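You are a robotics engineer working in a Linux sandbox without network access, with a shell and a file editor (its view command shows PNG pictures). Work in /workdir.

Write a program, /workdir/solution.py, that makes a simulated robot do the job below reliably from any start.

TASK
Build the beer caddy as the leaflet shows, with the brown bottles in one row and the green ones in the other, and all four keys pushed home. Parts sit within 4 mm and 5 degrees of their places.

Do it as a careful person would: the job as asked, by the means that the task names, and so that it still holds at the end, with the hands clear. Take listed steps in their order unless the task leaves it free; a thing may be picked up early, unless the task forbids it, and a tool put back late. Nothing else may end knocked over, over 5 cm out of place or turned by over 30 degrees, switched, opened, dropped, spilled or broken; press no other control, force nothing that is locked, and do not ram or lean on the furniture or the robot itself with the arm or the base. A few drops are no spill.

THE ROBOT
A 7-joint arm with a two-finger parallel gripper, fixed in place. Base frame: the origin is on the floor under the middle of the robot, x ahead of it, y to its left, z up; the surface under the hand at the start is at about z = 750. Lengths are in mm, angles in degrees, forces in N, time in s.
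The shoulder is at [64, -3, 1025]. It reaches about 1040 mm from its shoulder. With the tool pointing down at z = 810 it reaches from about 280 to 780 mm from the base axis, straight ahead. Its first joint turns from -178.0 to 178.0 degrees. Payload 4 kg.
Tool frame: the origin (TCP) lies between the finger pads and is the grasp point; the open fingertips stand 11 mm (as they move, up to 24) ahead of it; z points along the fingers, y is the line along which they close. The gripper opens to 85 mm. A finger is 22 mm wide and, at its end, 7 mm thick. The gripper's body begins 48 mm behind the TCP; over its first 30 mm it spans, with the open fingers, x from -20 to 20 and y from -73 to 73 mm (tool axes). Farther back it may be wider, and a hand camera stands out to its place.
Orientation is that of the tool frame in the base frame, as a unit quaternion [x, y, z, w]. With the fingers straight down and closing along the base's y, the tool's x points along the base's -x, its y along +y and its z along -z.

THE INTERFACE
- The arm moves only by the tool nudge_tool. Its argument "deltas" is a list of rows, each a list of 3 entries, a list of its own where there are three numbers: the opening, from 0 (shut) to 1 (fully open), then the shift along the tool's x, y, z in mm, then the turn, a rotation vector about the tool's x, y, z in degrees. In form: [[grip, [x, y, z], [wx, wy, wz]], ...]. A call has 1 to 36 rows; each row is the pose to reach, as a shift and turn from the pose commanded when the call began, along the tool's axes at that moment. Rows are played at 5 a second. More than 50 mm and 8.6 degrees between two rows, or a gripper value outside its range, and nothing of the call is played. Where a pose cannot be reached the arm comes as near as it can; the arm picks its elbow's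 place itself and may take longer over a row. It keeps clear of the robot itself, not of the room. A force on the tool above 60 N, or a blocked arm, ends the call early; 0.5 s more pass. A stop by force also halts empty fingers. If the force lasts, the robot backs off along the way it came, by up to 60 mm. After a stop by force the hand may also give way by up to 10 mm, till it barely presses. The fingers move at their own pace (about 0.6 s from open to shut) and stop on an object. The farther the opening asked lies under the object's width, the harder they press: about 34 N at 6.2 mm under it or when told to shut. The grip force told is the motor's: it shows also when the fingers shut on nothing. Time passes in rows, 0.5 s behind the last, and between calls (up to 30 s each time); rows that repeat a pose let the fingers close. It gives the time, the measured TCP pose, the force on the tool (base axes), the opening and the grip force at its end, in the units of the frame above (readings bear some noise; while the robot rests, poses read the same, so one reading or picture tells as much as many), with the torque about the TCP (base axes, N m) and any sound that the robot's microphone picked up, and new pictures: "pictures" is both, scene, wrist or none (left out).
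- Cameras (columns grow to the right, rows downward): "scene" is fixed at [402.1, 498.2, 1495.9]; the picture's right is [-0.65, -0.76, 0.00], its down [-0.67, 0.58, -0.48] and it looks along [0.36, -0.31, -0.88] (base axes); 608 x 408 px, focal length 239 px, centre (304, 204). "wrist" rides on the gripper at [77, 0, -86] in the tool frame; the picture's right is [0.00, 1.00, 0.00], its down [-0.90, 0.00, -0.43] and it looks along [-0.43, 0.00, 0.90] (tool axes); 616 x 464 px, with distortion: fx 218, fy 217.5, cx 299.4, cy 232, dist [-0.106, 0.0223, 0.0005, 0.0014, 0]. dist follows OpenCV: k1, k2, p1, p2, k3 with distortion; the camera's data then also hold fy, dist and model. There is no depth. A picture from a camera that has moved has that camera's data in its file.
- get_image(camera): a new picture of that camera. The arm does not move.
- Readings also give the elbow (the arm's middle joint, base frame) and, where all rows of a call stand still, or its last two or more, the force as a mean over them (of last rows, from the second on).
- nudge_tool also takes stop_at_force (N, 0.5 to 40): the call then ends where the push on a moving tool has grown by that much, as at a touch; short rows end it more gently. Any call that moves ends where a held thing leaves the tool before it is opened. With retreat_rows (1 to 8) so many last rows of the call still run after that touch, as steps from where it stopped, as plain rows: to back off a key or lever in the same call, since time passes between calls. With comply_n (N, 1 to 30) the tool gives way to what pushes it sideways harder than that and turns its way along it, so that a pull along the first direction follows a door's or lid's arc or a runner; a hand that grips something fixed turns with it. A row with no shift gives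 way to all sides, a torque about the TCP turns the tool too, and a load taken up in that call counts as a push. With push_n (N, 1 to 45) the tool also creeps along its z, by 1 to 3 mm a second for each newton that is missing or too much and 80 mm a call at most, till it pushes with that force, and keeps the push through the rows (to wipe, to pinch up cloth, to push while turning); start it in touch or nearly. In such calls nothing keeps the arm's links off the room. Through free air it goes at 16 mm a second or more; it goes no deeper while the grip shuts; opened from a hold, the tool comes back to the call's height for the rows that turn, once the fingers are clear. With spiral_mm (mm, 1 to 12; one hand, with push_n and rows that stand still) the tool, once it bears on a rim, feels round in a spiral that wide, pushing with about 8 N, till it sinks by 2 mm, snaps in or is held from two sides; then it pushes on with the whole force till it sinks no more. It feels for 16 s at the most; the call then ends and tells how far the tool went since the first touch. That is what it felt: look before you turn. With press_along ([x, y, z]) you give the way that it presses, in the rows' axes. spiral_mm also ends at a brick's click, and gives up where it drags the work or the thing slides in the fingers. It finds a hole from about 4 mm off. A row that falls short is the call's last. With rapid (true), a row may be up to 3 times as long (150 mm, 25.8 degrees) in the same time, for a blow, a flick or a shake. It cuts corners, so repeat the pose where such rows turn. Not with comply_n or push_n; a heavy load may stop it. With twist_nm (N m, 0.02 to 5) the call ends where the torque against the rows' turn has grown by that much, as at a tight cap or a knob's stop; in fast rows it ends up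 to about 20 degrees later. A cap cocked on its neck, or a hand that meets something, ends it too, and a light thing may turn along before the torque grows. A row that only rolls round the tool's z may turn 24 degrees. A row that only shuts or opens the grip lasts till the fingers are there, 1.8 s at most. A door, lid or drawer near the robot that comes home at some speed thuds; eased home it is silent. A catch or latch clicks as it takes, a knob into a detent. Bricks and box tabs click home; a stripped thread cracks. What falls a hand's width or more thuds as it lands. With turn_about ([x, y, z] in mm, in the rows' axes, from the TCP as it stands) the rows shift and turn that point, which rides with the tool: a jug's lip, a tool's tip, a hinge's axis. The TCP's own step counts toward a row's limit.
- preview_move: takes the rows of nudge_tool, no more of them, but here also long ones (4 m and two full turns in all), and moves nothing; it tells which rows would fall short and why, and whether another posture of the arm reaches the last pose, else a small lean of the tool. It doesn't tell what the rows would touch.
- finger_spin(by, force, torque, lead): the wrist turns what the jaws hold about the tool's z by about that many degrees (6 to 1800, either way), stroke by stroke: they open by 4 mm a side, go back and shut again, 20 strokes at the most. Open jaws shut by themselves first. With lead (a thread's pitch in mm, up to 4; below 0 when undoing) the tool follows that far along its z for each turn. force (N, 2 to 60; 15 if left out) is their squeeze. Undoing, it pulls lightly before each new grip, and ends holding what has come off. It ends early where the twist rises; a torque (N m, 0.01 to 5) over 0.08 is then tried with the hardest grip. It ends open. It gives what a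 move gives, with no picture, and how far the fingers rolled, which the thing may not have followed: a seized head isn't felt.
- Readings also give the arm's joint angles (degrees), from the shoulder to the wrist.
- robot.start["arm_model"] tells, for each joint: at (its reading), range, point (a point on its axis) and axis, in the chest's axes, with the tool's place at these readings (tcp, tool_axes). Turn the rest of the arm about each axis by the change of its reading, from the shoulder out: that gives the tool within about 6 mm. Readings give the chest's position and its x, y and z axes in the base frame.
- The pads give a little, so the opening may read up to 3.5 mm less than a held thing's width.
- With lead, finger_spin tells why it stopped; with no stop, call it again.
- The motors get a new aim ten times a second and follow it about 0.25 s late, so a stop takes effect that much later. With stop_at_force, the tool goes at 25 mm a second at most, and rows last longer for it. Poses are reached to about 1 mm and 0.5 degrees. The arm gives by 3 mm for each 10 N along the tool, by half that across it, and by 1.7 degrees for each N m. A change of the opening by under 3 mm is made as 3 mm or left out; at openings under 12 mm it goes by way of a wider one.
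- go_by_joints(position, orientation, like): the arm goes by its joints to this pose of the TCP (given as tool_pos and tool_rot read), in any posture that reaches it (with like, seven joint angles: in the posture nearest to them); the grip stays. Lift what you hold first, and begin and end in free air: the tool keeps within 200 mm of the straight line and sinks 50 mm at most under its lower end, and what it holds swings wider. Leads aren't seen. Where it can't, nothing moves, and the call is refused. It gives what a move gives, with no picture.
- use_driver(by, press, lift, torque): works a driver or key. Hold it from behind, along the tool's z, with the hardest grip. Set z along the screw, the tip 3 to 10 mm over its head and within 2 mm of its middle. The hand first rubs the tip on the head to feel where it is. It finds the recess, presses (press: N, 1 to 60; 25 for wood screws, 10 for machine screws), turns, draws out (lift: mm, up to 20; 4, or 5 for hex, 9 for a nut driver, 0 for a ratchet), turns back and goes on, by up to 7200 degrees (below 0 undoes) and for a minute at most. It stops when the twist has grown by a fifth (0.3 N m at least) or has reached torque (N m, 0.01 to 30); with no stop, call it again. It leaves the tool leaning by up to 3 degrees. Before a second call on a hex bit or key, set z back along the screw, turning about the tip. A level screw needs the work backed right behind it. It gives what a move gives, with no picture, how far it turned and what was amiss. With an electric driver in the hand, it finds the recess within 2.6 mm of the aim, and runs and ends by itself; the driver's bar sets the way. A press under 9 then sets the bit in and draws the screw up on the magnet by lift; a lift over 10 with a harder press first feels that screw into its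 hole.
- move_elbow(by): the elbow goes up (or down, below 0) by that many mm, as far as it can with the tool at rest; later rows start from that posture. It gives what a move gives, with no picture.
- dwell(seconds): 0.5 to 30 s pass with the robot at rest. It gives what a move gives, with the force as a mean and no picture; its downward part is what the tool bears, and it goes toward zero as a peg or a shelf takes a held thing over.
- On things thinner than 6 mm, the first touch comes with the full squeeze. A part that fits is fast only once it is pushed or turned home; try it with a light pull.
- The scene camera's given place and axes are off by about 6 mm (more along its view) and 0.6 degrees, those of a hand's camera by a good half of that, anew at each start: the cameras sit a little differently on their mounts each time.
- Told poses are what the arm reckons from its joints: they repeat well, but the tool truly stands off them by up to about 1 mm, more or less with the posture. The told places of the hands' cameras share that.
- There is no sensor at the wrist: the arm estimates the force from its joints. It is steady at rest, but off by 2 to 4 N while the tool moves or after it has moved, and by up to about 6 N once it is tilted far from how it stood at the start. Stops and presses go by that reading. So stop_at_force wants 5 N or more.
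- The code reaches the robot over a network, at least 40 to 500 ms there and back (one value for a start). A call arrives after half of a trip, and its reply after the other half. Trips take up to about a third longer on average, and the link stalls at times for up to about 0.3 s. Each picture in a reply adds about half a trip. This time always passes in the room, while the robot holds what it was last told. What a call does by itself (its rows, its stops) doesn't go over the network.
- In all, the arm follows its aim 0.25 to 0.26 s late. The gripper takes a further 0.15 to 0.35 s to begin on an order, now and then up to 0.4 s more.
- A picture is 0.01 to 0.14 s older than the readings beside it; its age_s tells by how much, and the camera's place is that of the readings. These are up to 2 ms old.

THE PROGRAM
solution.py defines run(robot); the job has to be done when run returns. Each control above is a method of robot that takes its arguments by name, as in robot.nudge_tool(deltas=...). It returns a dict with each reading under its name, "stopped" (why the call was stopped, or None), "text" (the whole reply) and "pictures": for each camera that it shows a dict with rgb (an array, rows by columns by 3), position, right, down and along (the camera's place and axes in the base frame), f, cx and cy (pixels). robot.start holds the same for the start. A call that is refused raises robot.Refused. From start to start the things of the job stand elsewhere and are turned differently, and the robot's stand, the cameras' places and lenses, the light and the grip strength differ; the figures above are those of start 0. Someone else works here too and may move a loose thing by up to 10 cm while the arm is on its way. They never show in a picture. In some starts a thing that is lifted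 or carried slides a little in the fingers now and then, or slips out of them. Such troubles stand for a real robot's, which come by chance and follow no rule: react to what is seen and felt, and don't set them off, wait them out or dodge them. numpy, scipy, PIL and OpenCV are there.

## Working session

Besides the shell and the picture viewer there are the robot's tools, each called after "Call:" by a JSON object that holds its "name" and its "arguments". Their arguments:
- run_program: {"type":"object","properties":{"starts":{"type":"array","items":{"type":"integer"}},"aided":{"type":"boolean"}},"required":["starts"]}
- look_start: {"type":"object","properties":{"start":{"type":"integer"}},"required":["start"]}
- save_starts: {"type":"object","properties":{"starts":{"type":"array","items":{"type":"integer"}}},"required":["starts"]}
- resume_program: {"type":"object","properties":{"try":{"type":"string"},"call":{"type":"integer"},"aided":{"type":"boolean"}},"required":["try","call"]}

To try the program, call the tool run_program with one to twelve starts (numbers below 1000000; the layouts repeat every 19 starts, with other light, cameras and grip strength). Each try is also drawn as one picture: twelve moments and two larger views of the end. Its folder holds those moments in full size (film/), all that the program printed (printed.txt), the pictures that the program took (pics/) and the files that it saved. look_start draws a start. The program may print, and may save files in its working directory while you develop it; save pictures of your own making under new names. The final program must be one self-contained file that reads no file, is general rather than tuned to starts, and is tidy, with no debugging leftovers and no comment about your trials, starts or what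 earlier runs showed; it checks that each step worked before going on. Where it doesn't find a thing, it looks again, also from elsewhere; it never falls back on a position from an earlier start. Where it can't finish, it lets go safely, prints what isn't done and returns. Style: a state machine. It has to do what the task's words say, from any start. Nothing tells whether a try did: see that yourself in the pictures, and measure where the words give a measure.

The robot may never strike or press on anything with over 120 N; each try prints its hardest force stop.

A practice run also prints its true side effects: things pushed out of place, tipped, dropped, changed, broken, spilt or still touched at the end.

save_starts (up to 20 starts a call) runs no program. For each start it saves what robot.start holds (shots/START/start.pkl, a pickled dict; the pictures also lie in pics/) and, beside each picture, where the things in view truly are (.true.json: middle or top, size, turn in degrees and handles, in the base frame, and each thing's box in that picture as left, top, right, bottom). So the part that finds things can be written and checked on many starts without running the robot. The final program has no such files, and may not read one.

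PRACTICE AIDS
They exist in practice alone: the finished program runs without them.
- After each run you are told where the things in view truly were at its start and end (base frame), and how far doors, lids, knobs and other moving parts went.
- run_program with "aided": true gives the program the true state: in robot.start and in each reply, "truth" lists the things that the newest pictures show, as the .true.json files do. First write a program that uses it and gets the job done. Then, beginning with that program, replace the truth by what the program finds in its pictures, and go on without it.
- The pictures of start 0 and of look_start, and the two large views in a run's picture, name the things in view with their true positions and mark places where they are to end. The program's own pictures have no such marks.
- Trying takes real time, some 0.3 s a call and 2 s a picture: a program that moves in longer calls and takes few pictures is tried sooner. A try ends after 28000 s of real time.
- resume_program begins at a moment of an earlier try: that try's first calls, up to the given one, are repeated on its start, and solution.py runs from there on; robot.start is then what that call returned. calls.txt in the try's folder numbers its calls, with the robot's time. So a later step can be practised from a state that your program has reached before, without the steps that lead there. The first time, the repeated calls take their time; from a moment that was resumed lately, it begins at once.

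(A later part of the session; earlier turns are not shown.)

```bash
cd /workdir; cat src/f_arm.py
```

```text
# ---------------------------------------------------------------- the arm

SHOULDER = np.array([60.0, 0.0, 1025.0])
UPPER_ARM, FOREARM, HAND_LENGTH = 420.8, 314.3, 309.5
ROLL_LIMIT = 168.0
FULL_OPENING = 85.0


def posture(T):
    """For the elbow-up arm at a tool pose: room to its limits (about degrees), the last joint's angle, the elbow."""
    wrist = T[:3, 3] - HAND_LENGTH * T[:3, 2] - SHOULDER
    reach = min((norm(wrist) - 242) / 2, (722 - norm(wrist)) / 2, (norm(wrist[:2]) - 150) / 2)
    span = np.clip(norm(wrist), 242, 722)
    bend = np.arccos((span ** 2 - UPPER_ARM ** 2 - FOREARM ** 2) / (2 * UPPER_ARM * FOREARM))
    lean = np.arccos(wrist[2] / norm(wrist)) - np.arcsin(FOREARM * np.sin(bend) / span)
    swing = turn(z=bearing(wrist))
    R = (swing @ turn(y=np.degrees(lean + bend)))[:3, :3].T @ T[:3, :3] * (-1, -1, 1)
    twist, nod, roll = np.degrees([-np.arctan2(R[1, 2], R[0, 2]), np.arccos(np.clip(R[2, 2], -1, 1)),
                                   -np.arctan2(R[2, 1], -R[2, 0])])
    room = min(reach, 140 - abs(twist), nod - 10, 114 - nod)
    return room, roll, SHOULDER + carry(swing, UPPER_ARM * np.array([np.sin(lean), 0, np.cos(lean)]))


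def reach_room(poses, roll=None):
    """The least room to the arm's limits along some poses. Given the last joint's angle now, the first pose is the
    present one, and the way is only asked not to lead farther beyond a limit than that is."""
    least, allowance = 99.0, None
    for T in poses:
        room, angle, _ = posture(T)
        start = roll is not None and allowance is None
        roll = angle if roll is None else roll + wrap(angle - roll)
        rooms = np.array([room, ROLL_LIMIT - abs(roll)])
        if allowance is None:
            allowance = np.maximum(0.0, 6.0 - rooms) * start
        least = min(least, np.min(rooms + allowance))
        if least < 0:
            break
    return least


def blend(A, B, fractions, winding=0):
    """Poses between A and B. The turn about the upright takes `winding` extra rounds."""
    change = Rotation.from_matrix(B[:3, :3] @ A[:3, :3].T).as_quat()
    roll = wrap(2 * np.degrees(np.arctan2(change[2], change[3]))) + 360 * winding
    rest = unscrew(inv(turn(z=roll) @ A) @ B)[3:]
    poses = []
    for f in fractions:
        T = turn(z=roll * f) @ A @ turn(*rest * f)
        T[:3, 3] = A[:3, 3] + f * (B[:3, 3] - A[:3, 3])
        poses.append(T)
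    return poses


def leg(A, B, step=40.0, winding=0, degrees=8.0):
    """Evenly spaced poses from A (left out) to B, no farther apart than a row may be."""
    probe = blend(A, B, (0.0, 0.01), winding)
    angle = 100 * norm(unscrew(inv(probe[0]) @ probe[1])[3:])
    count = max(1, int(np.ceil(max(norm(B[:3, 3] - A[:3, 3]) / step, angle / degrees) - 1e-6)))
    return blend(A, B, np.arange(1, count + 1) / count, winding)


def chain(poses, step):
    return poses[:1] + [T for A, B in zip(poses, poses[1:]) for T in leg(A, B, step)]


class Arm:
    """Moves the tool to poses in the base frame, and keeps the newest readings.

    Rows count from the commanded pose, which the robot doesn't tell; `aim` is a running estimate of it.
    """

    def __init__(self, robot):
        self.robot, self.camera = robot, Camera()
        self.opening = FULL_OPENING
        self.read(robot.start)
        self.forget_aim()
        self.camera.place = inv(self.pose) @ self.view().told

    def read(self, reply):
        self.reply = reply
        self.pose = shift(*reply["tool_pos"])
        self.pose[:3, :3] = Rotation.from_quat(reply["tool_rot"]).as_matrix()
        self.force = np.array(reply["ft_force"], float)
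        self.width = float(reply["gripper_width"])
        self.roll = float(reply["joint angles"][-1])

    def forget_aim(self):
        self.aim, self.doubt = self.pose.copy(), np.array([3.0, 0.4]) ** 2

    def learn_aim(self):
        """Draws the estimate toward the measured pose; for a tool that touches nothing."""
        gain = self.doubt / (self.doubt + np.array([0.4, 0.08]) ** 2)
        self.aim = self.aim @ screw(np.repeat(gain, 3) * unscrew(inv(self.aim) @ self.pose))
        self.doubt = (1 - gain) * self.doubt + np.array([0.15, 0.02]) ** 2

    def play(self, poses, opening=None, free=False, **options):
        """Plays the poses as rows. Returns False if the arm was stopped or fell short."""
        if opening is not None:
            self.opening = float(np.clip(opening, 0, FULL_OPENING))
        for first in range(0, len(poses), 36):
            batch = poses[first:first + 36]
            rows = [unscrew(inv(self.aim) @ T) for T in batch]
            self.read(self.robot.nudge_tool(
                deltas=[[self.opening / FULL_OPENING, row[:3].tolist(), row[3:].tolist()] for row in rows],
                pictures="none", **options))
            self.fell_short = "out of reach" in self.reply["text"]
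            if self.reply["stopped"] or self.fell_short:
                self.forget_aim()
                return False
            self.doubt[0] += self.doubt[1] * np.radians(norm(rows[-1][:3])) ** 2
            self.aim = batch[-1].copy()
        if free:
            self.learn_aim()
        return True

    def move(self, *goals, step=40.0, **options):
        return self.play(chain([self.aim, *goals], step)[1:] + [goals[-1]], **options)

    def lift_elbow(self):
        """The elbow sinks sideways as the hand rolls; this brings it back up."""
        sag = posture(self.pose)[2][2] - self.reply["elbow"][2]
        if sag > 35:
            self.read(self.robot.move_elbow(by=float(sag)))
            self.doubt += np.array([0.7, 0.1]) ** 2
            self.learn_aim()

    def give(self, force):
        """How far the arm gives way to a force."""
        along = self.pose[:3, 2]
        return 0.15 * (force + along * (along @ force))

    def grip(self, opening):
        self.play([self.aim], opening)
        self.doubt[0] += 1.0

    def view(self):
        return View(self.robot.get_image(camera="wrist")["pictures"]["wrist"], self.camera, self.pose.copy(), self.width)
```

```bash
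cd /workdir; cat src/g_plan.py
```

```text
# ---------------------------------------------------------------- planning

STANDOFF = 50.0
LIFT = 45.0
FAR = 30.0
EYE = (77.0, 0.0, -86.0)


class Space:
    """The table and a list of bodies, to keep things clear of."""

    def __init__(self, bodies):
        self.bodies = [(shape, inv(T)) for shape, T in bodies]
        corners = [carry(T, shape.corners) for shape, T in bodies]
        self.low = np.array([c.min(0) for c in corners]).reshape(-1, 3)
        self.high = np.array([c.max(0) for c in corners]).reshape(-1, 3)

    def clearance(self, points, enough=FAR, table=True):
        """The least distance of the points from anything, up to `enough`."""
        low, high = points.min(0), points.max(0)
        least = min(enough, low[2] - TABLE) if table else enough
        for index in np.flatnonzero(np.all((self.low < high + least) & (self.high > low - least), 1)):
            shape, back = self.bodies[index]
            local = carry(back, points)
            near = np.all((local > shape.low - least) & (local < shape.high + least), 1)
            if near.any():
                least = min(least, shape.distance(local[near]).min())
            if least < 0:
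                break
        return least

    def hand_clearance(self, poses, opening, enough=FAR, least=0.0):
        """The hand's and the forearm's clearance along some poses; the search ends once it is under `least`."""
        for T in poses:
            enough = self.clearance(carry(T, hand_points(opening)), enough)
            if enough >= least and T[2, 3] - HAND_LENGTH * T[2, 2] < TABLE + 380:
                forearm = np.linspace(T[:3, 3] - HAND_LENGTH * T[:3, 2], posture(T)[2], 8)[:6]
                enough = self.clearance(forearm, enough + 75) - 75
            if enough < least:
                break
        return enough


class Step:
    """A part's way to where it is let go: in the caddy's frame if that is a seat, else in the base frame.

    The robot takes a look at way[-3], and the last leg is straight. `entries` are the distances from the way's end
    at which the part has to slip into something.
    """

    def __init__(self, kind, title, way, entries=(), seat=None, grasps=None):
        self.grasps = grasps or kind.grasps
        self.kind, self.title, self.way, self.entries, self.seat = kind, title, way, entries, seat
        self.along = (way[-1] - way[-2])[:3, 3] / norm((way[-1] - way[-2])[:3, 3])

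    def placed(self, caddy, sway=0.0):
        return self.way if self.seat is None else [caddy @ swayed(self.seat, sway) @ inv(self.seat) @ T for T in self.way]


def rest_step(kind, pose):
    return Step(kind, "set down the " + kind.name, [raised(pose, dz) for dz in (45, 18, 6, 0)])


def return_step(kind, pose):
    """Takes a part back to where it came from, which may be a slot."""
    return Step(kind, "put back the " + kind.name, [raised(pose, dz) for dz in (60, 34, 28, 0)], [22, 14])


def leaflet_jobs():
    """The jobs in the leaflet's order. Each is a list of alternative steps, of which one has to be done."""
    def seated(kind, title, way, entries, grasps=None):
        return Step(kind, title, way, entries, way[-1], grasps)

    def end(spin):
        way = [turn(z=spin) @ flat(x, 0, z, 90) for x, z in ((168, 62), (152, 12), (147, 0), (102, 0))]
        return [seated(end_kind, "end", way, [40])]

    def key(title, spin, z):
        seat = turn(z=spin) @ shift(115.4, 0, z - 22)
        return [seated(key_kind, title, [seat @ shift(x, 0, z) for x, z in ((22, 55), (3, 30), (0, 25), (0, 0))], [22])]

    def side(sign):
        way = [shift(0, sign * y, z) for y, z in ((90, 150), (67.5, 124), (67.5, 119), (67.5, 35))]
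        return [seated(side_kind, "side", way, [80, 40])]

    def short(x):
        """It leans away from the end and is let go a little early, which keeps the knuckles off the end."""
        leaning = shift(x, 0, 78) @ turn(y=-2.4 * np.sign(x)) @ shift(z=-78)
        way = [flat(0.3 * x, 0, z, 90) for z in (215, 135)] + [leaning @ flat(0, 0, z, 90) for z in (124, 119, 36)]
        return [Step(short_kind, "short divider", way, [79, 20], flat(x, 0, 26, 90))]

    def bottle(kind, x, y):
        way = [shift(0.5 * x, 1.3 * y, z) for z in (240, 135)] + [shift(x, y, z) for z in (124, 119, 26)]
        return [seated(kind, kind.name, way, [89, 60])]

    def handle(title, stations, entry, grasps):
        """It goes half way in, till it lies balanced in the first end, and is then taken anew between the ends."""
        return [seated(handle_kind, title, [turn(z=spin) @ shift(x, 0, 238.1) for x in stations], [entry], grasps)
                for spin in (0, 180)]

    long_way = [flat(0, 0, 285, 20), flat(0, 0, 50, 20), shift(z=36), shift(z=30), shift(z=21)]
    return ([end(0), end(180), key("floor key", 0, 26), key("floor key", 180, 26), side(1), side(-1),
             [seated(long_kind, "long divider", long_way, [5])], short(32.2), short(-32.2)]
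            + [bottle(kind, x, y) for kind, y in zip(BOTTLES, (33, -33)) for x in (65.6, -65.6, 0)]
            + [handle("handle into one end", (280, 254, 248, 102), 142, BEHIND_MIDDLE),
               handle("handle into the other end", (102, 50, 44, 0), 40, NEAR_TIP),
               key("handle key", 0, 254), key("handle key", 180, 254)])


def strain(poses, room, clearance, wanted):
    """What speaks against working at these tool poses."""
    lean = np.degrees(np.arccos(-poses[0][2, 2]))
    return (lean / 40) ** 2 + 3 * ramp(room, 35, 0) ** 2 + 4 * ramp(clearance, wanted, 1) ** 2


def nearest_first(pose, grasp, spins):
    """The symmetries under which the arm reaches a part, those with the most upright and relaxed hand first."""
    offers = []
    for spin in spins:
        T = pose @ spin @ grasp.hold
        room = reach_room([T]) if T[2, 2] < 0.05 else -1
        if room > 2:
            offers.append((strain([T], room, FAR, 9), spin))
    return sorted(offers, key=lambda offer: offer[0])


def best_hold(kind, way, grasp, space, spins):
    """The best (cost, symmetry) for holding a part by a grasp along a way, and for the open hand at the way's end."""
    best = np.inf, None
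    tight = 1.5 if kind in (key_kind, short_kind) else 2.5
    for bound, spin in nearest_first(way[-1], grasp, spins):
        if bound >= best[0]:
            break
        held = [T @ spin @ grasp.hold for T in reversed(way)]
        away = [held[0] @ shift(z=-back) for back in np.linspace(0, STANDOFF, 5)]
        clearance = space.hand_clearance(away[:1], grasp.opening, 9, tight)
        room = reach_room(away[:0:-1] + held) if clearance >= tight else -1
        if room > 2:
            clearance = space.hand_clearance(away[1:], grasp.opening, clearance, tight)
            clearance = space.hand_clearance(held, grasp.width, clearance, tight)
            cost = strain(held, room, clearance, 3 * tight)
            if clearance >= tight and cost < best[0]:
                best = cost, spin
    return best


def lift_way(pose):
    """A loose part's way up from where it is, last pose first."""
    return [raised(pose, dz) for dz in (LIFT, 30, 15, 0)]


class Holds:
    """The grasps that work along a way, found as they are asked for. allowed(grasp, symmetry) rules some out."""

    def __init__(self, kind, way, space, allowed):
        self.kind, self.way, self.space, self.allowed, self.known = kind, way, space, allowed, {}

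    def __call__(self, grasp):
        if grasp not in self.known:
            spins = [spin for spin in self.kind.symmetries if self.allowed(grasp, spin)]
            self.known[grasp] = best_hold(self.kind, self.way, grasp, self.space, spins)
        return self.known[grasp]


def shared_grasp(places, bound=np.inf):
    """The cheapest (cost, grasp) that works at all of some places, given as Holds."""
    best = bound, None
    for grasp in sorted(places[0].kind.grasps, key=lambda g: g.cost):
        cost = grasp.cost
        if cost >= best[0]:
            break
        for holds in sorted(places, key=lambda holds: grasp not in holds.known):
            cost += holds(grasp)[0] if cost < best[0] else 0
        if cost < best[0]:
            best = cost, grasp
    return best


def step_holds(step, caddy, space):
    """A key goes in by a firm grasp, with the camera on the outer side, where it sees the hole."""
    def allowed(grasp, spin):
        if step.seat is not None and step.kind is key_kind:
            return not grasp.rough and carry(spin @ grasp.hold, EYE)[0] > 30
        return grasp in step.grasps

    return Holds(step.kind, chain(step.placed(caddy), 16), space, allowed)


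def on_bare_table(world, points):
    cells = np.round((points[:, :2] - world.chart.low) / world.chart.cell).astype(int)
    return np.all((cells >= 0) & (cells < world.table.shape[::-1])) and world.table[cells[:, 1], cells[:, 0]].all()


WORK_ZONE = Shape([box((-178, 178), (-92, 92), (0, 270)), box((-295, 295), (-72, 72), (80, 270))])


def within(zone, pose, things, margin=0.0):
    """The things that reach into a shape, or come that near to it."""
    space = Space([(zone, pose)])
    return [t for t in things if space.clearance(carry(t.pose, t.shape.surface), margin + 1, False) < margin]


def choose_site(world, jobs):
    """A place for the caddy at which the awkward steps can be done, with few things in the way."""
    movable = [t for t in world.loose() if t.kind in BOTTLES + (key_kind,)]
    bodies = world.bodies([world.floor] + movable)
    space, offers = Space(bodies), []
    plan = box(np.linspace(-165, 165, 34), np.linspace(-92, 92, 19), [12])
    middle = (carry(world.rack, (0, 66, 0))[1] + carry(world.tray, (0, -80, 0))[1]) / 2
    for x, y, yaw in box(range(370, 621, 25), middle + np.arange(-60, 61, 15), range(0, 180, 10)):
        site = flat(x, y, TABLE, yaw)
        across = abs(wrap(yaw - bearing((x, y)) - 90, 180))
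        clearance = space.clearance(carry(site, plan), 30, False) if across < 65 else 0
        if clearance > 5 and on_bare_table(world, carry(site, plan)):
            offers.append((2 * ramp(clearance, 30, 5) ** 2 + (across / 40) ** 2 + ((x - 490) / 120) ** 2
                           + 2 * len(within(WORK_ZONE, site, movable)), site))
    best, tried = (np.inf, None), 0
    for cost, site in sorted(offers, key=lambda offer: offer[0]):
        for index in (2, 3, 0, 1, 15, 17, 18):
            if cost < best[0]:
                built = [(FLOOR, site)] + [(job[0].kind.shape, site @ job[0].seat) for job in jobs[:index] if job is not jobs[15]]
                there = Space((bodies if index < 15 else world.fixtures()) + built)
                cost += min(shared_grasp([step_holds(step, site, there)])[0] for step in jobs[index])
        best = min(best, (cost, site), key=lambda offer: offer[0])
        tried += best[1] is not None
        if tried > 20:
            break
    return best[1]


class Transfer:
    """One move of a part. At both ends the tool's pose is the part's pose, times a symmetry, times the grasp.

    `home` is where the part came from, `origin` its seat there if it had one, and `exit` the first shift that frees it.
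    """

    def __init__(self, thing, step, grasp, source, target):
        self.thing, self.step, self.grasp = thing, step, grasp
        self.take, self.put = inv(thing.pose) @ source.way[-1] @ source(grasp)[1], target(grasp)[1]
        self.home, self.origin, self.exit = None, thing.seat, LIFT * UP * (thing.seat is None)
        self.attempts = self.retakes = 0


def free_spots(world, thing, count=14):
    """Roomy places on the bare table, outside the work zone."""
    space = Space(world.bodies([thing]) + [(WORK_ZONE, world.site)])
    radius = 25 + thing.shape.radius / 2
    offers, ring = [], np.vstack([circle(r, z) for r in (0, radius) for z in (5, thing.shape.high[2] / 2)])
    for spot in box(range(280, 781, 25), range(-650, 651, 25), [TABLE]):
        if 330 < norm(spot[:2]) < 770 and on_bare_table(world, spot + ring):
            clearance = space.clearance(spot + ring, 100, False)
            if clearance > 0:
                offers.append((abs(norm(spot[:2]) - 540) / 150 + norm(spot - thing.middle) / 600 - clearance / 40, spot))
    spots = []
    for _, spot in sorted(offers, key=lambda offer: offer[0]):
        if len(spots) < count and all(norm(spot - other) > 65 for other in spots):
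            spots.append(spot)
    return spots


def rest_steps(thing, spot):
    """Steps that stand or lay a part down at a spot."""
    kind, steps = thing.kind, []
    rests = [(np.eye(4), 1 if kind in BOTTLES else 180)]
    if tilt_of(thing.pose) > 45 or kind is key_kind:
        rests += [(turn(y=90), 360)] * (kind in BOTTLES or kind is key_kind)
        rests += [(turn(x=90), 360)] * (kind not in BOTTLES and bool(abs(thing.pose[2, 1]) > 0.5))
    for rest, period in rests:
        corners = carry(rest, kind.shape.corners)
        centred = shift(*-carry(rest, kind.shape.centre)[:2], -corners[:, 2].min()) @ rest
        steps += [rest_step(kind, flat(*spot, bearing(spot) + yaw) @ centred) for yaw in range(0, period, 45)]
    return steps


def squared(thing):
    """The nearest pose in which a leaning part would rest on a face."""
    axis = np.abs(thing.pose[2, :3]).argmax()
    up = thing.pose[:3, axis] * np.sign(thing.pose[2, axis])
    about = np.cross(up, UP)
    pivot = shift(*thing.middle)
    return pivot @ turn(*about / max(norm(about), 1e-9) * np.degrees(np.arccos(min(up[2], 1)))) @ inv(pivot) @ thing.pose


def plan_transfer(world, things, steps, shunned=(), roughly=False):
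    """The best move of one of the things along one of the steps; else a move to a stopover on the way there.

    `shunned` lists (thing, grasp) that are not to be tried again. As a last resort, a leaning part is taken roughly,
    as if it rested on a face.
    """
    def first_move(source, goals, stopovers, depth, bound):
        best = bound, None
        for tried, group in enumerate(stopovers if depth else [goals]):
            for step, target in group:
                cost, grasp = shared_grasp([source, target], best[0])
                if grasp and depth:
                    cost += first_move(target, goals, [group], depth - 1, best[0] - cost)[0]
                if cost < best[0] - 1e-6:
                    best = cost, (step, grasp, source, target)
            if best[1] and tried > 3:
                break
        return best

    def options(thing):
        space, pose = Space(world.bodies([thing])), squared(thing) if roughly else thing.pose

        def targets(ways):
            return [(step, step_holds(step, world.floor.pose, space)) for step in ways
                    if step.seat is not None or space.clearance(carry(step.way[-1], thing.shape.surface), 9, False) > 3]

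        source = Holds(thing.kind, lift_way(pose), space,
                       lambda grasp, _: (thing, grasp) not in shunned and grasp.rough >= roughly)
        return source, targets(steps), functools.cache(lambda: [targets(rest_steps(thing, spot))
                                                                for spot in free_spots(world, thing)])

    known, best = {thing: options(thing) for thing in things}, (np.inf, None)
    for depth in range(3):
        for thing, (source, goals, stopovers) in known.items():
            cost, move = first_move(source, goals, stopovers() if depth else [], depth, best[0])
            if move:
                best = cost, Transfer(thing, *move)
        if best[1]:
            return best[1]
    return None if roughly else plan_transfer(world, things, steps, shunned, True)


def viewpoint(world, arm, thing, earlier, distances, pitches=(0, 25)):
    """A tool pose that shows a thing well, from another side than the earlier views."""
    space, others = Space(world.bodies()), world.bodies([thing])
    points = carry(thing.pose, thing.shape.surface[::len(thing.shape.surface) // 25])
    offers = []
    for heading, distance, pitch in itertools.product(range(0, 360, 30), distances, pitches):
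        T = hand_pose(thing.middle, heading, pitch) @ shift(*-carry(arm.camera.place, distance * np.array([0, -0.2, 0.98])))
        if reach_room([T]) > 8 and space.hand_clearance([T], FULL_OPENING, FAR, FAR) >= FAR:
            eye = carry(T, arm.camera.place[:3, 3])
            hidden = np.any([shape.hides(carry(inv(P), eye), carry(inv(P), points)) for shape, P in others], 0).mean()
            sight = (eye - thing.middle) / distance
            apart = min([1.0] + [norm(sight - (v.eye - thing.middle) / norm(v.eye - thing.middle)) for v in earlier])
            offers.append((6 * hidden + distance / 100 + abs(posture(T)[1] - arm.roll) / 120 - 4 * apart, T))
    return min(offers, key=lambda offer: offer[0])[1] if offers else None


def via_poses(ends, count):
    """Poses for a roadmap: above and behind its ends, and scattered over the way between them."""
    chance = np.random.default_rng(int(100 * np.abs(ends[0]).sum()) + count)
    for T in ends:
        yield from (raised(T, dz) for dz in (30, 65, 105, 145, 185, 230, 280))
        yield from (T @ shift(z=-back) for back in (30, 70))
    for _ in range(count):
        T, other = ends[::chance.choice((1, -1))]
        point = T[:3, 3] + chance.choice((0, 0, 1)) * chance.uniform() * (other[:3, 3] - T[:3, 3])
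        wild = chance.uniform()
        point[:2] *= 1 + chance.uniform() * (470 / norm(point[:2]) - 1)
        point += wild * chance.normal(0, 40, 3) + chance.uniform(20, 330) * UP
        upright = hand_pose(point, bearing(T[:3, 1]) - 90 + wild ** 2 * chance.normal(0, 90))
        outward = np.cross(point, UP) / norm(point[:2]) * wild * chance.uniform(0, 35)
        via = turn(*outward) @ blend(T, upright, [min(1.0, chance.uniform(0, 2))])[0]
        via[:3, 3] = point
        yield via


def roadmap_route(start, roll, goal, clearance, lowest, margin, count):
    """Searches a roadmap of about `count` poses for rows that keep a margin, or what there is of it near the ends.
    High ways are preferred."""
    def wanted(T):
        return min([margin] + [gap - 1.5 + 0.15 * norm(T[:2, 3] - end[:2, 3]) for end, gap in gaps])

    def clear(T):
        return clearance(T, wanted(T), wanted(T)) >= wanted(T)

    @functools.cache
    def stretch(i, j):
        for winding in (0, 1, -1):
            if reach_room([nodes[i]] + leg(nodes[i], nodes[j], 40, winding), rolls[i]) >= 0:
                poses = leg(nodes[i], nodes[j], 0.7 * margin, winding, margin / 5)
                if not all(map(clear, poses[2::4] + poses[0::4] + poses[1::2])):
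                    return None
                pace = 16 + 24 * ramp(min(map(wanted, poses)), 5, 20)
                return leg(nodes[i], nodes[j], pace, winding, 2 + pace / 7) + [nodes[j]]
        return None

    gaps = [(T, clearance(T, FAR, -np.inf)) for T in (start, goal)]
    nodes = [start, goal] + [T for T in via_poses((start, goal), count) if reach_room([T]) > 4 and clear(T)]
    rolls = [roll] + [posture(T)[1] for T in nodes[1:]]
    places = np.array([np.r_[T[:2, 3], 1.5 * angle, T[2, 3], 150 * T[:3, 2]] for T, angle in zip(nodes, rolls)])
    heights = np.array([lowest(T) for T in nodes])
    risk = 6 * ramp(np.minimum(heights[:, None], heights), TABLE + 295, TABLE + 50)
    lengths = 40 + norm(places[:, None] - places) + risk * np.maximum(norm(places[:, None, :3] - places[:, :3]) - 60, 0)
    for _ in range(4 * count):
        before, path = csgraph.dijkstra(lengths, indices=0, return_predecessors=True)[1], [1]
        while path[0] > 0:
            path.insert(0, int(before[path[0]]))
        if path[0] < 0:
            break
        blocked = next((pair for pair in zip(path, path[1:]) if stretch(*pair) is None), None)
        if blocked is None:
            return [T for pair in zip(path, path[1:]) for T in stretch(*pair)]
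        lengths[blocked] = 0
    return None


def route(start, roll, goal, space, opening, load=None):
    """Rows from one tool pose to another that keep the hand, and the points of its load, clear of everything."""
    def clearance(T, enough, least):
        enough = space.hand_clearance([T], opening, enough, least)
        return enough if load is None or enough < least else space.clearance(carry(T, load), enough)

    def lowest(T):
        return carry(T, hand_points(opening) if load is None else load)[:, 2].min()

    efforts = [(40, 50)] * (load is not None) + [(22, 60), (14, 120), (7, 200)]
    tries = (roadmap_route(start, roll, goal, clearance, lowest, *effort) for effort in efforts)
    return next(filter(None, tries), None)
```

```bash
cd /workdir; cat src/h_job.py
```

```text
# ---------------------------------------------------------------- the job

SURVEY = [hand_pose(point, heading) for point, heading in (
    ((430, -280, 1130), -125), ((450, 0, 1130), -90), ((430, 330, 1130), -50), ((430, 470, 1110), -75),
    ((540, 330, 1080), 205), ((600, 60, 1080), 180), ((470, 180, 1130), 105), ((470, -150, 1130), 75))]
HEADROOM = Shape([box((230, 1100), (-750, 750), (TABLE, TABLE + 280))])
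PATIENCE = 12
END_PLAY = 4.0


class Trouble(Exception):
    """Something did not go as planned."""


class Job:
    """The state machine. Each state is a method that returns the next state, or None at the end."""

    def __init__(self, robot):
        self.arm, self.world, self.jobs = Arm(robot), World(), leaflet_jobs()
        self.done = 0
        self.transfer = self.steps = self.held = self.sighting = None
        self.way_out, self.shunned, self.troubles = [], [], 0

    def run(self, state):
        while state:
            try:
                state = state()
            except (Trouble, self.arm.robot.Refused) as trouble:
                print("Trouble:", trouble)
                self.troubles += 1
                state = self.recover if self.troubles < PATIENCE + 3 else None
        if self.done < len(self.jobs):
            print("Not done:", ", ".join(job[0].title for job in self.jobs[self.done:]))

    # ------------------------------------------------------------ moving and looking

    def travel(self, goal, space=None):
        arm, load, carried = self.arm, None, []
        if self.held is not None:
            carried = [self.transfer.thing]
            load = carry(self.held, carried[0].shape.surface)
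        self.way_out = []
        rows = route(arm.aim, arm.roll, goal, space or Space(self.world.bodies(carried)), int(round(arm.width)), load)
        if rows is None:
            raise Trouble("there is no free way")
        if not arm.play(rows, free=True):
            raise Trouble("the arm was stopped on its way")
        arm.lift_elbow()

    def guarded(self, *goals, step=8.0, force=12.0):
        if not self.arm.move(*goals, step=step, stop_at_force=force, free=True):
            raise Trouble("the hand touched something")

    def look_at(self, thing, count, distances):
        views = []
        for _ in range(count):
            goal = viewpoint(self.world, self.arm, thing, views, distances)
            if goal is not None:
                self.travel(goal)
                views.append(self.arm.view())
        return views

    def way(self):
        """The tool's poses that take the held part along its step."""
        transfer, world = self.transfer, self.world
        return [T @ transfer.put @ inv(self.held) for T in transfer.step.placed(world.floor.pose, world.sway)]

    def short_of(self, goal, along):
        return (goal[:3, 3] - self.arm.pose[:3, 3]) @ along

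    def touch(self, goal, along, force=7.0):
        """Goes to a pose and a little beyond, till something bears the tool. Returns how far beyond that was."""
        push = self.arm.give(force * along)
        for count in (1, 2, 3):
            aim = shift(*count * push) @ goal
            if not self.arm.move(aim, step=3, stop_at_force=force + 9) or self.short_of(aim, along) > 0.45 * push @ along:
                break
        return -self.short_of(goal, along)

    def holding(self):
        return self.held is not None and self.arm.width > self.transfer.grasp.width - 4

    def follow_slide(self, view):
        """Allows for a slide of the part in the fingers, and tells whether there was one. A part that can't be built
        in as it is held now has to be put back."""
        world, transfer = self.world, self.transfer
        thing, step = transfer.thing, transfer.step
        if len(self.sighting.points) < 15:
            return False
        fit = fit_slide(view, self.sighting, thing.kind, transfer.grasp.width)
        usable = fit.share > 0.35
        if fit.change is not None and usable:
            self.held = fit.change @ self.held
            self.sighting.move(fit.change)
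            grasp = copy.copy(transfer.grasp)
            grasp.hold = inv(self.held)
            cost, _ = best_hold(thing.kind, chain(step.placed(world.floor.pose, world.sway), 16), grasp,
                                Space(world.bodies([thing])), [transfer.put])
            usable = cost < np.inf
        if not usable and step.seat is not None:
            transfer.attempts = max(transfer.attempts, 1)
            raise Trouble("the " + thing.kind.name + " has slid in the fingers")
        return fit.change is not None

    def measure_hold(self, view, leeway=1.0, pushes=()):
        """Measures just where the part sits in the fingers, and where the caddy is."""
        world = self.world
        fit = fit_hold(view, world, self.transfer.thing, self.held, leeway, pushes)
        if self.transfer.step.seat is not None:
            if fit.support < 0.35:
                raise Trouble("the caddy is not where it was")
            world.set_caddy(fit.caddy, fit.sway)
        return fit.held

    # ------------------------------------------------------------ states: finding things

    def rise(self):
        arm = self.arm
        arm.move(raised(arm.aim, max(0.0, 1110 - arm.aim[2, 3])), opening=FULL_OPENING, free=True)
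        return self.survey

    def survey(self):
        world, views = self.world, []
        for goal in sorted((SURVEY, SURVEY[::-1]), key=lambda poses: abs(posture(poses[0])[1] - self.arm.roll))[0]:
            self.travel(goal, Space([(HEADROOM, np.eye(4))]) if world.floor is None else None)
            views.append(self.arm.view())
        if world.floor is None:
            balance(views)
            floor = spot_floor(Chart(views))
            floor = None if floor is None else calibrate(views, floor, (9, 6, 4, 3, 2, 2))
            if floor is None:
                raise Trouble("the caddy's floor is not to be seen")
            world.chart = Chart(views)
            world.rack, world.tray = find_rack(world.chart), find_tray(world.chart)
            if world.rack is None or world.tray is None:
                raise Trouble("the rack or the tray is not to be seen")
            world.leaflet, world.table = find_leaflet(world.chart), find_table(world.chart)
            world.floor = Thing(floor_kind, floor)
            world.floor.seat = np.eye(4)
            world.things = [world.floor, Thing(handle_kind, world.tray @ HANDLE_REST)]
            world.things += [Thing(kind, world.rack @ T) for kind, T in RACK_SLOTS]
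        chart = Chart(views)
        if not locate_caddy(chart, world):
            raise Trouble("the caddy is not to be seen")
        thing = self.transfer and self.transfer.thing
        if thing in world.loose() and thing.kind not in BOTTLES + (key_kind,):
            pose = find_panel(chart, world, thing)
            if pose is None:
                raise Trouble("the " + thing.kind.name + " is not to be seen")
            thing.pose = pose
        take_stock(chart, world)
        return self.calibrate if world.site is None else self.plan

    def calibrate(self):
        world = self.world
        views = self.look_at(world.floor, 4, (230, 280, 330))
        floor = calibrate(views + world.chart.views, world.floor.pose, (3, 2, 2), world.bodies([world.floor]))
        if floor is None:
            raise Trouble("the caddy's floor is not where it was")
        world.set_caddy(floor)
        world.site = choose_site(world, self.jobs)
        if world.site is None:
            raise Trouble("there is no room to build in")
        return self.plan

    # ------------------------------------------------------------ states: moving one part

    def plan(self):
        world, floor = self.world, self.world.floor
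        if self.done == len(self.jobs):
            return self.finish
        small = [t for t in world.loose() if t.kind in BOTTLES + (key_kind,)]
        astray = self.done == 0 and norm(carry(floor.pose, FLOOR.corners)[:, None] - carry(world.site, FLOOR.corners)).min(1).max() > 8
        in_the_way = within(WORK_ZONE, world.site, small) + within(FLOOR, floor.pose, small, 4) if self.done < 4 else []
        if in_the_way:
            things = in_the_way[:1]
            self.steps = [step for spot in free_spots(world, things[0]) for step in rest_steps(things[0], spot)
                          if things[0].kind is key_kind or tilt_of(step.way[-1]) < 45]
        elif astray:
            things, self.steps = [floor], [rest_step(floor_kind, world.site)]
        else:
            self.steps = self.jobs[self.done]
            things = world.loose(self.steps[0].kind)
            if self.steps[0].kind is handle_kind and not things:
                things = world.built(handle_kind)
                self.steps = [step for step in self.steps if step.way[0][0, 3] * things[0].seat[0, 3] > 0]
        self.transfer = plan_transfer(world, things, self.steps, self.shunned)
        if self.transfer is None:
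            self.shunned = []
            raise Trouble("no way to take a " + self.steps[0].kind.name)
        return self.inspect

    def inspect(self):
        """Keys and lying things get a closer look from two sides."""
        world, thing = self.world, self.transfer.thing
        if thing.kind is key_kind or tilt_of(thing.pose) > 45:
            views, before = self.look_at(thing, 2, (200, 250, 310, 380)), thing.pose
            if thing.kind is key_kind:
                score, thing.pose = fit_key(views, world, carry(thing.pose, KEY_HEAD))
                found = score > 0.3
            else:
                fit = refit(views, world, thing)
                found, thing.pose = fit.found, fit.pose
            if not found:
                raise Trouble("the " + thing.kind.name + " is not where it was")
            thing.pose = min((thing.pose @ spin for spin in thing.kind.symmetries), key=lambda T: norm(unscrew(inv(before) @ T)[3:]))
            if norm(carry(thing.pose, thing.shape.corners) - carry(before, thing.shape.corners)).max() > 1.5:
                self.transfer = plan_transfer(world, [thing], self.steps, self.shunned)
                if self.transfer is None:
                    return self.plan
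        return self.pick

    def pick(self):
        arm, transfer = self.arm, self.transfer
        thing, grasp = transfer.thing, transfer.grasp
        self.shunned.append((thing, grasp))
        self.travel(thing.pose @ transfer.take @ grasp.hold @ shift(z=-STANDOFF))
        if not transfer.retakes:
            fit = refit([arm.view()], self.world, thing)
            if not fit.found:
                self.shunned.pop()
                raise Trouble("the " + thing.kind.name + " is not where it was")
            thing.pose, transfer.home = fit.pose, fit.pose @ transfer.take
        goal = thing.pose @ transfer.take @ grasp.hold
        self.way_out = [goal, goal @ shift(z=-STANDOFF)]
        arm.move(self.way_out[-1], opening=grasp.opening, free=True)
        self.guarded(goal @ shift(z=-12), goal, force=10)
        arm.grip(0)
        if abs(arm.width + 1 - grasp.width) > (7 if grasp.rough else 3.5):
            raise Trouble("the fingers missed the " + thing.kind.name)
        self.shunned.pop()
        if thing.seat is not None:
            thing.seat, self.world.sway = None, 0.0
        error = unscrew(inv(arm.pose) @ goal)
        self.held = screw(error * (1, 0, 1, 0, 1, 0)) @ inv(grasp.hold)
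        self.sighting = Sighting(arm.view(), thing.shape, self.held, self.world.bodies([thing]))
        self.way_out = [arm.aim, shift(*transfer.exit) @ arm.aim]
        self.guarded(self.way_out[-1], force=25)
        return self.carry

    def carry(self):
        for _ in range(3):
            self.travel(self.way()[0])
            if not self.follow_slide(self.arm.view()):
                break
        self.way_out = self.way()[::-1]
        self.guarded(*self.way()[:-2], force=15)
        return self.align

    def align(self):
        for _ in range(4):
            view = self.arm.view()
            self.follow_slide(view)
            self.held = self.measure_hold(view)
            goal = self.way()[-3]
            if norm(unscrew(inv(self.arm.pose) @ goal) * (1, 1, 1, 2, 2, 2)) < 3:
                break
            self.guarded(goal, step=4)
        return self.insert

    def insert(self):
        arm, world, step = self.arm, self.world, self.transfer.step
        built_in = step.seat is not None
        self.way_out = self.way()[::-1]
        gate, end = self.way()[-2:]
        along = (end - gate)[:3, 3] / norm((end - gate)[:3, 3])
        if step.kind is end_kind and built_in:
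            self.guarded(raised(gate, 11), step=4)
            self.held = inv(gate) @ raised(gate @ self.held, self.touch(gate, -UP))
            gate, end = self.way()[-2:]
        arm.move(gate, step=4, stop_at_force=14, free=step.kind is not end_kind)
        for entry in step.entries:
            self.enter(along, entry)
        end = self.way()[-1]
        if step.kind is end_kind and built_in:
            self.push_end(along)
        elif step.kind is handle_kind and built_in:
            self.guarded(shift(*END_PLAY * along) @ end, end, step=4, force=9)
        elif step.kind is short_kind and built_in:
            self.guarded(end, step=3)
        else:
            self.set_down(end, along)
        if built_in and step.kind is key_kind and world.built(handle_kind) and self.done == len(self.jobs) - 2:
            self.centre_handle()
        return self.release

    def enter(self, along, entry):
        """Takes the part past a rim. While it catches, the robot looks again and feels round in wider circles.
        The handle is pushed lightly and far, as the ends lean and the whole caddy slides."""
        arm, step = self.arm, self.transfer.step
        force, depth = (7, 12) if step.kind is handle_kind and step.seat is not None else (14, 6)
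        u = np.cross(along, (0.6, 0.8, 0.0) if abs(along[2]) > 0.5 else UP)
        u, v = u / norm(u), np.cross(along, u / norm(u))
        depths = np.arange(entry + 2.0, max(entry - depth - 0.1, 0.9), -1.0)
        for radius in (0.0, 1.2, 2.2, 3.2):
            end = self.way()[-1]
            if not arm.move(shift(*-(entry + 3) * along) @ end, step=5, stop_at_force=force):
                raise Trouble("the part is stuck")
            rows = [shift(*-depth * along + radius * (i < 9) * (np.cos(1.4 * i) * u + np.sin(1.4 * i) * v)) @ end
                    for i, depth in enumerate(depths)]
            inside = shift(*-depths[-1] * along) @ end
            if arm.play(rows + [inside], stop_at_force=force) and self.short_of(inside, along) < 1.8:
                return
            if not self.holding():
                break
            arm.move(shift(*-(entry + 5) * along) @ end, step=4, free=True)
            self.held = self.measure_hold(arm.view(), 0.5, (4, -4, 8, -8))
        raise Trouble("the part does not go in")

    def set_down(self, end, along):
        """Lowers the part till it is borne. A key that stops short is pushed harder."""
        arm, step = self.arm, self.transfer.step
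        if arm.move(shift(*-5 * along) @ end, step=4, stop_at_force=12):
            self.touch(end, along)
        for force in (18, 30) if step.kind is key_kind and step.seat is not None else ():
            if self.short_of(end, along) > 2:
                self.touch(end, along, force)
        short = self.short_of(end, along)
        if short > (9 if step.seat is not None else 16):
            raise Trouble("the part is stuck")
        self.held = inv(end) @ shift(*short * along) @ end @ self.held
        arm.move(self.way()[-1])

    def push_end(self, along):
        """Slides an end home in short pushes, and looks each time how far the floor has given way. Where it binds,
        the fingers let it settle on the table."""
        arm, floor = self.arm, self.world.floor
        start, gap = floor.middle, self.short_of(self.way()[-1], along)
        for _ in range(12):
            arm.move(shift(*min(2.5, 8 - gap) * along) @ self.way()[-1], step=4, stop_at_force=16)
            self.measure_hold(arm.view(), 0.5, (4, -4, 8, -8))
            before, gap = gap, self.short_of(self.way()[-1], along)
            if gap < 0.6:
                return
            if norm(floor.middle - start) > 15:
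                break
            if gap > before - min(4, before / 2):
                arm.grip(self.transfer.grasp.width + 6)
                arm.grip(0)
        raise Trouble("the end does not go home")

    def centre_handle(self):
        """Pushes the handle by its first key, till that bears on the end and the other hole is free."""
        world = self.world
        if abs(world.sway) > 0.8:
            inward = -np.sign(self.transfer.step.seat[0, 3]) * world.floor.pose[:3, 0]
            world.set_caddy(world.floor.pose, 0.0)
            self.arm.move(shift(*END_PLAY * inward) @ self.way()[-1], step=2, stop_at_force=8)
            self.arm.move(self.way()[-1], step=2)

    def release(self):
        arm, transfer = self.arm, self.transfer
        thing, step = transfer.thing, transfer.step
        if not self.holding():
            raise Trouble("the " + thing.kind.name + " has slipped out")
        arm.grip(max(transfer.grasp.opening, 16))
        if step.seat is None:
            rest, pose = step.way[-1] @ transfer.put, arm.pose @ self.held
            thing.pose = shift(*(pose - rest)[:2, 3]) @ rest
        else:
            thing.seat = step.seat
            self.world.set_caddy(self.world.floor.pose)
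        self.held, self.way_out = None, []
        arm.move(arm.aim @ shift(z=-STANDOFF), step=8, stop_at_force=15, free=True)
        if step.seat is not None:
            return self.verify
        return self.survey if transfer.attempts else self.plan

    def verify(self):
        """Looks whether the part is in its seat, in doubt from more sides. One that is askew is put in again."""
        world, transfer = self.world, self.transfer
        thing, step = transfer.thing, transfer.step
        views = [self.arm.view()]
        fit = fit_seat(views, world, thing, step.along)
        if fit.error > 0.55 or fit.share < 0.55 or fit.count < 20:
            views += self.look_at(thing, 2, (260, 330, 400))
            fit = fit_seat(views, world, thing, step.along)
        if fit.share < 0.25:
            thing.seat = None
            raise Trouble("the " + thing.kind.name + " is not in its place")
        world.set_caddy(fit.caddy, world.sway + fit.values[0] if thing.kind is handle_kind else fit.sway)
        if fit.error > 0.9 and transfer.retakes < 2:
            gate, end = step.placed(world.floor.pose, world.sway)[-2:]
            thing.seat, thing.pose = None, fit.pose
            transfer.take, transfer.exit = transfer.put, (gate - end)[:3, 3]
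            transfer.retakes += 1
            return self.pick
        if thing.kind is handle_kind:
            self.jobs[-2:] = sorted(self.jobs[-2:], key=lambda job: -job[0].seat[0, 3] * world.sway)
        self.done += 1
        self.troubles, self.shunned = 0, []
        return self.plan

    # ------------------------------------------------------------ states: troubles, and the end

    def recover(self):
        """Backs out. A part that is still held is tried once more, then put back; else the robot takes stock anew."""
        arm, transfer = self.arm, self.transfer
        way_out, self.way_out = chain(self.way_out or [arm.aim, raised(arm.aim, 15)], 5), []
        dropped_in = False
        if not self.holding():
            if self.held is not None and transfer.step.seat is not None:
                dropped_in = norm((arm.pose - self.way()[-1])[:2, 3]) < 15
                way_out = chain([arm.aim, arm.aim @ shift(z=-STANDOFF)], 5) if dropped_in else way_out
            self.held = None
            if arm.opening == 0:
                arm.grip(max(transfer.grasp.opening, 16))
        nearest = np.argmin([norm((T - arm.pose)[:3, 3]) for T in way_out])
        arm.move(*way_out[nearest:], step=6, stop_at_force=30, free=True)
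        if dropped_in:
            transfer.thing.seat = transfer.step.seat
            self.world.set_caddy(self.world.floor.pose)
            return self.verify
        if self.held is None:
            return self.survey if self.troubles < PATIENCE else self.finish
        if transfer.origin is not None:
            transfer.thing.seat = transfer.origin
            return self.let_go
        transfer.attempts += 1
        if transfer.attempts > 4 or self.troubles > PATIENCE:
            return self.let_go
        if transfer.attempts == 2:
            self.shunned += [(transfer.thing, transfer.grasp)] * (self.troubles > 3)
            transfer.step, transfer.put = return_step(transfer.thing.kind, transfer.home), np.eye(4)
        return self.carry

    def let_go(self):
        """Lowers a part that can't be put anywhere till something bears it, and opens."""
        arm = self.arm
        if self.transfer.thing.seat is None:
            arm.move(raised(arm.aim, TABLE - arm.aim[2, 3]), step=5, stop_at_force=8)
        arm.grip(max(self.transfer.grasp.opening, 16))
        self.transfer.thing.pose, self.held = arm.pose @ self.held, None
        arm.move(arm.aim @ shift(z=-STANDOFF), step=8, stop_at_force=15, free=True)
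        return self.survey if self.troubles < PATIENCE else self.finish

    def finish(self):
        self.troubles = PATIENCE + 2
        self.travel(SURVEY[1])
        return None


def run(robot):
    job = Job(robot)
    job.run(job.rise)
```

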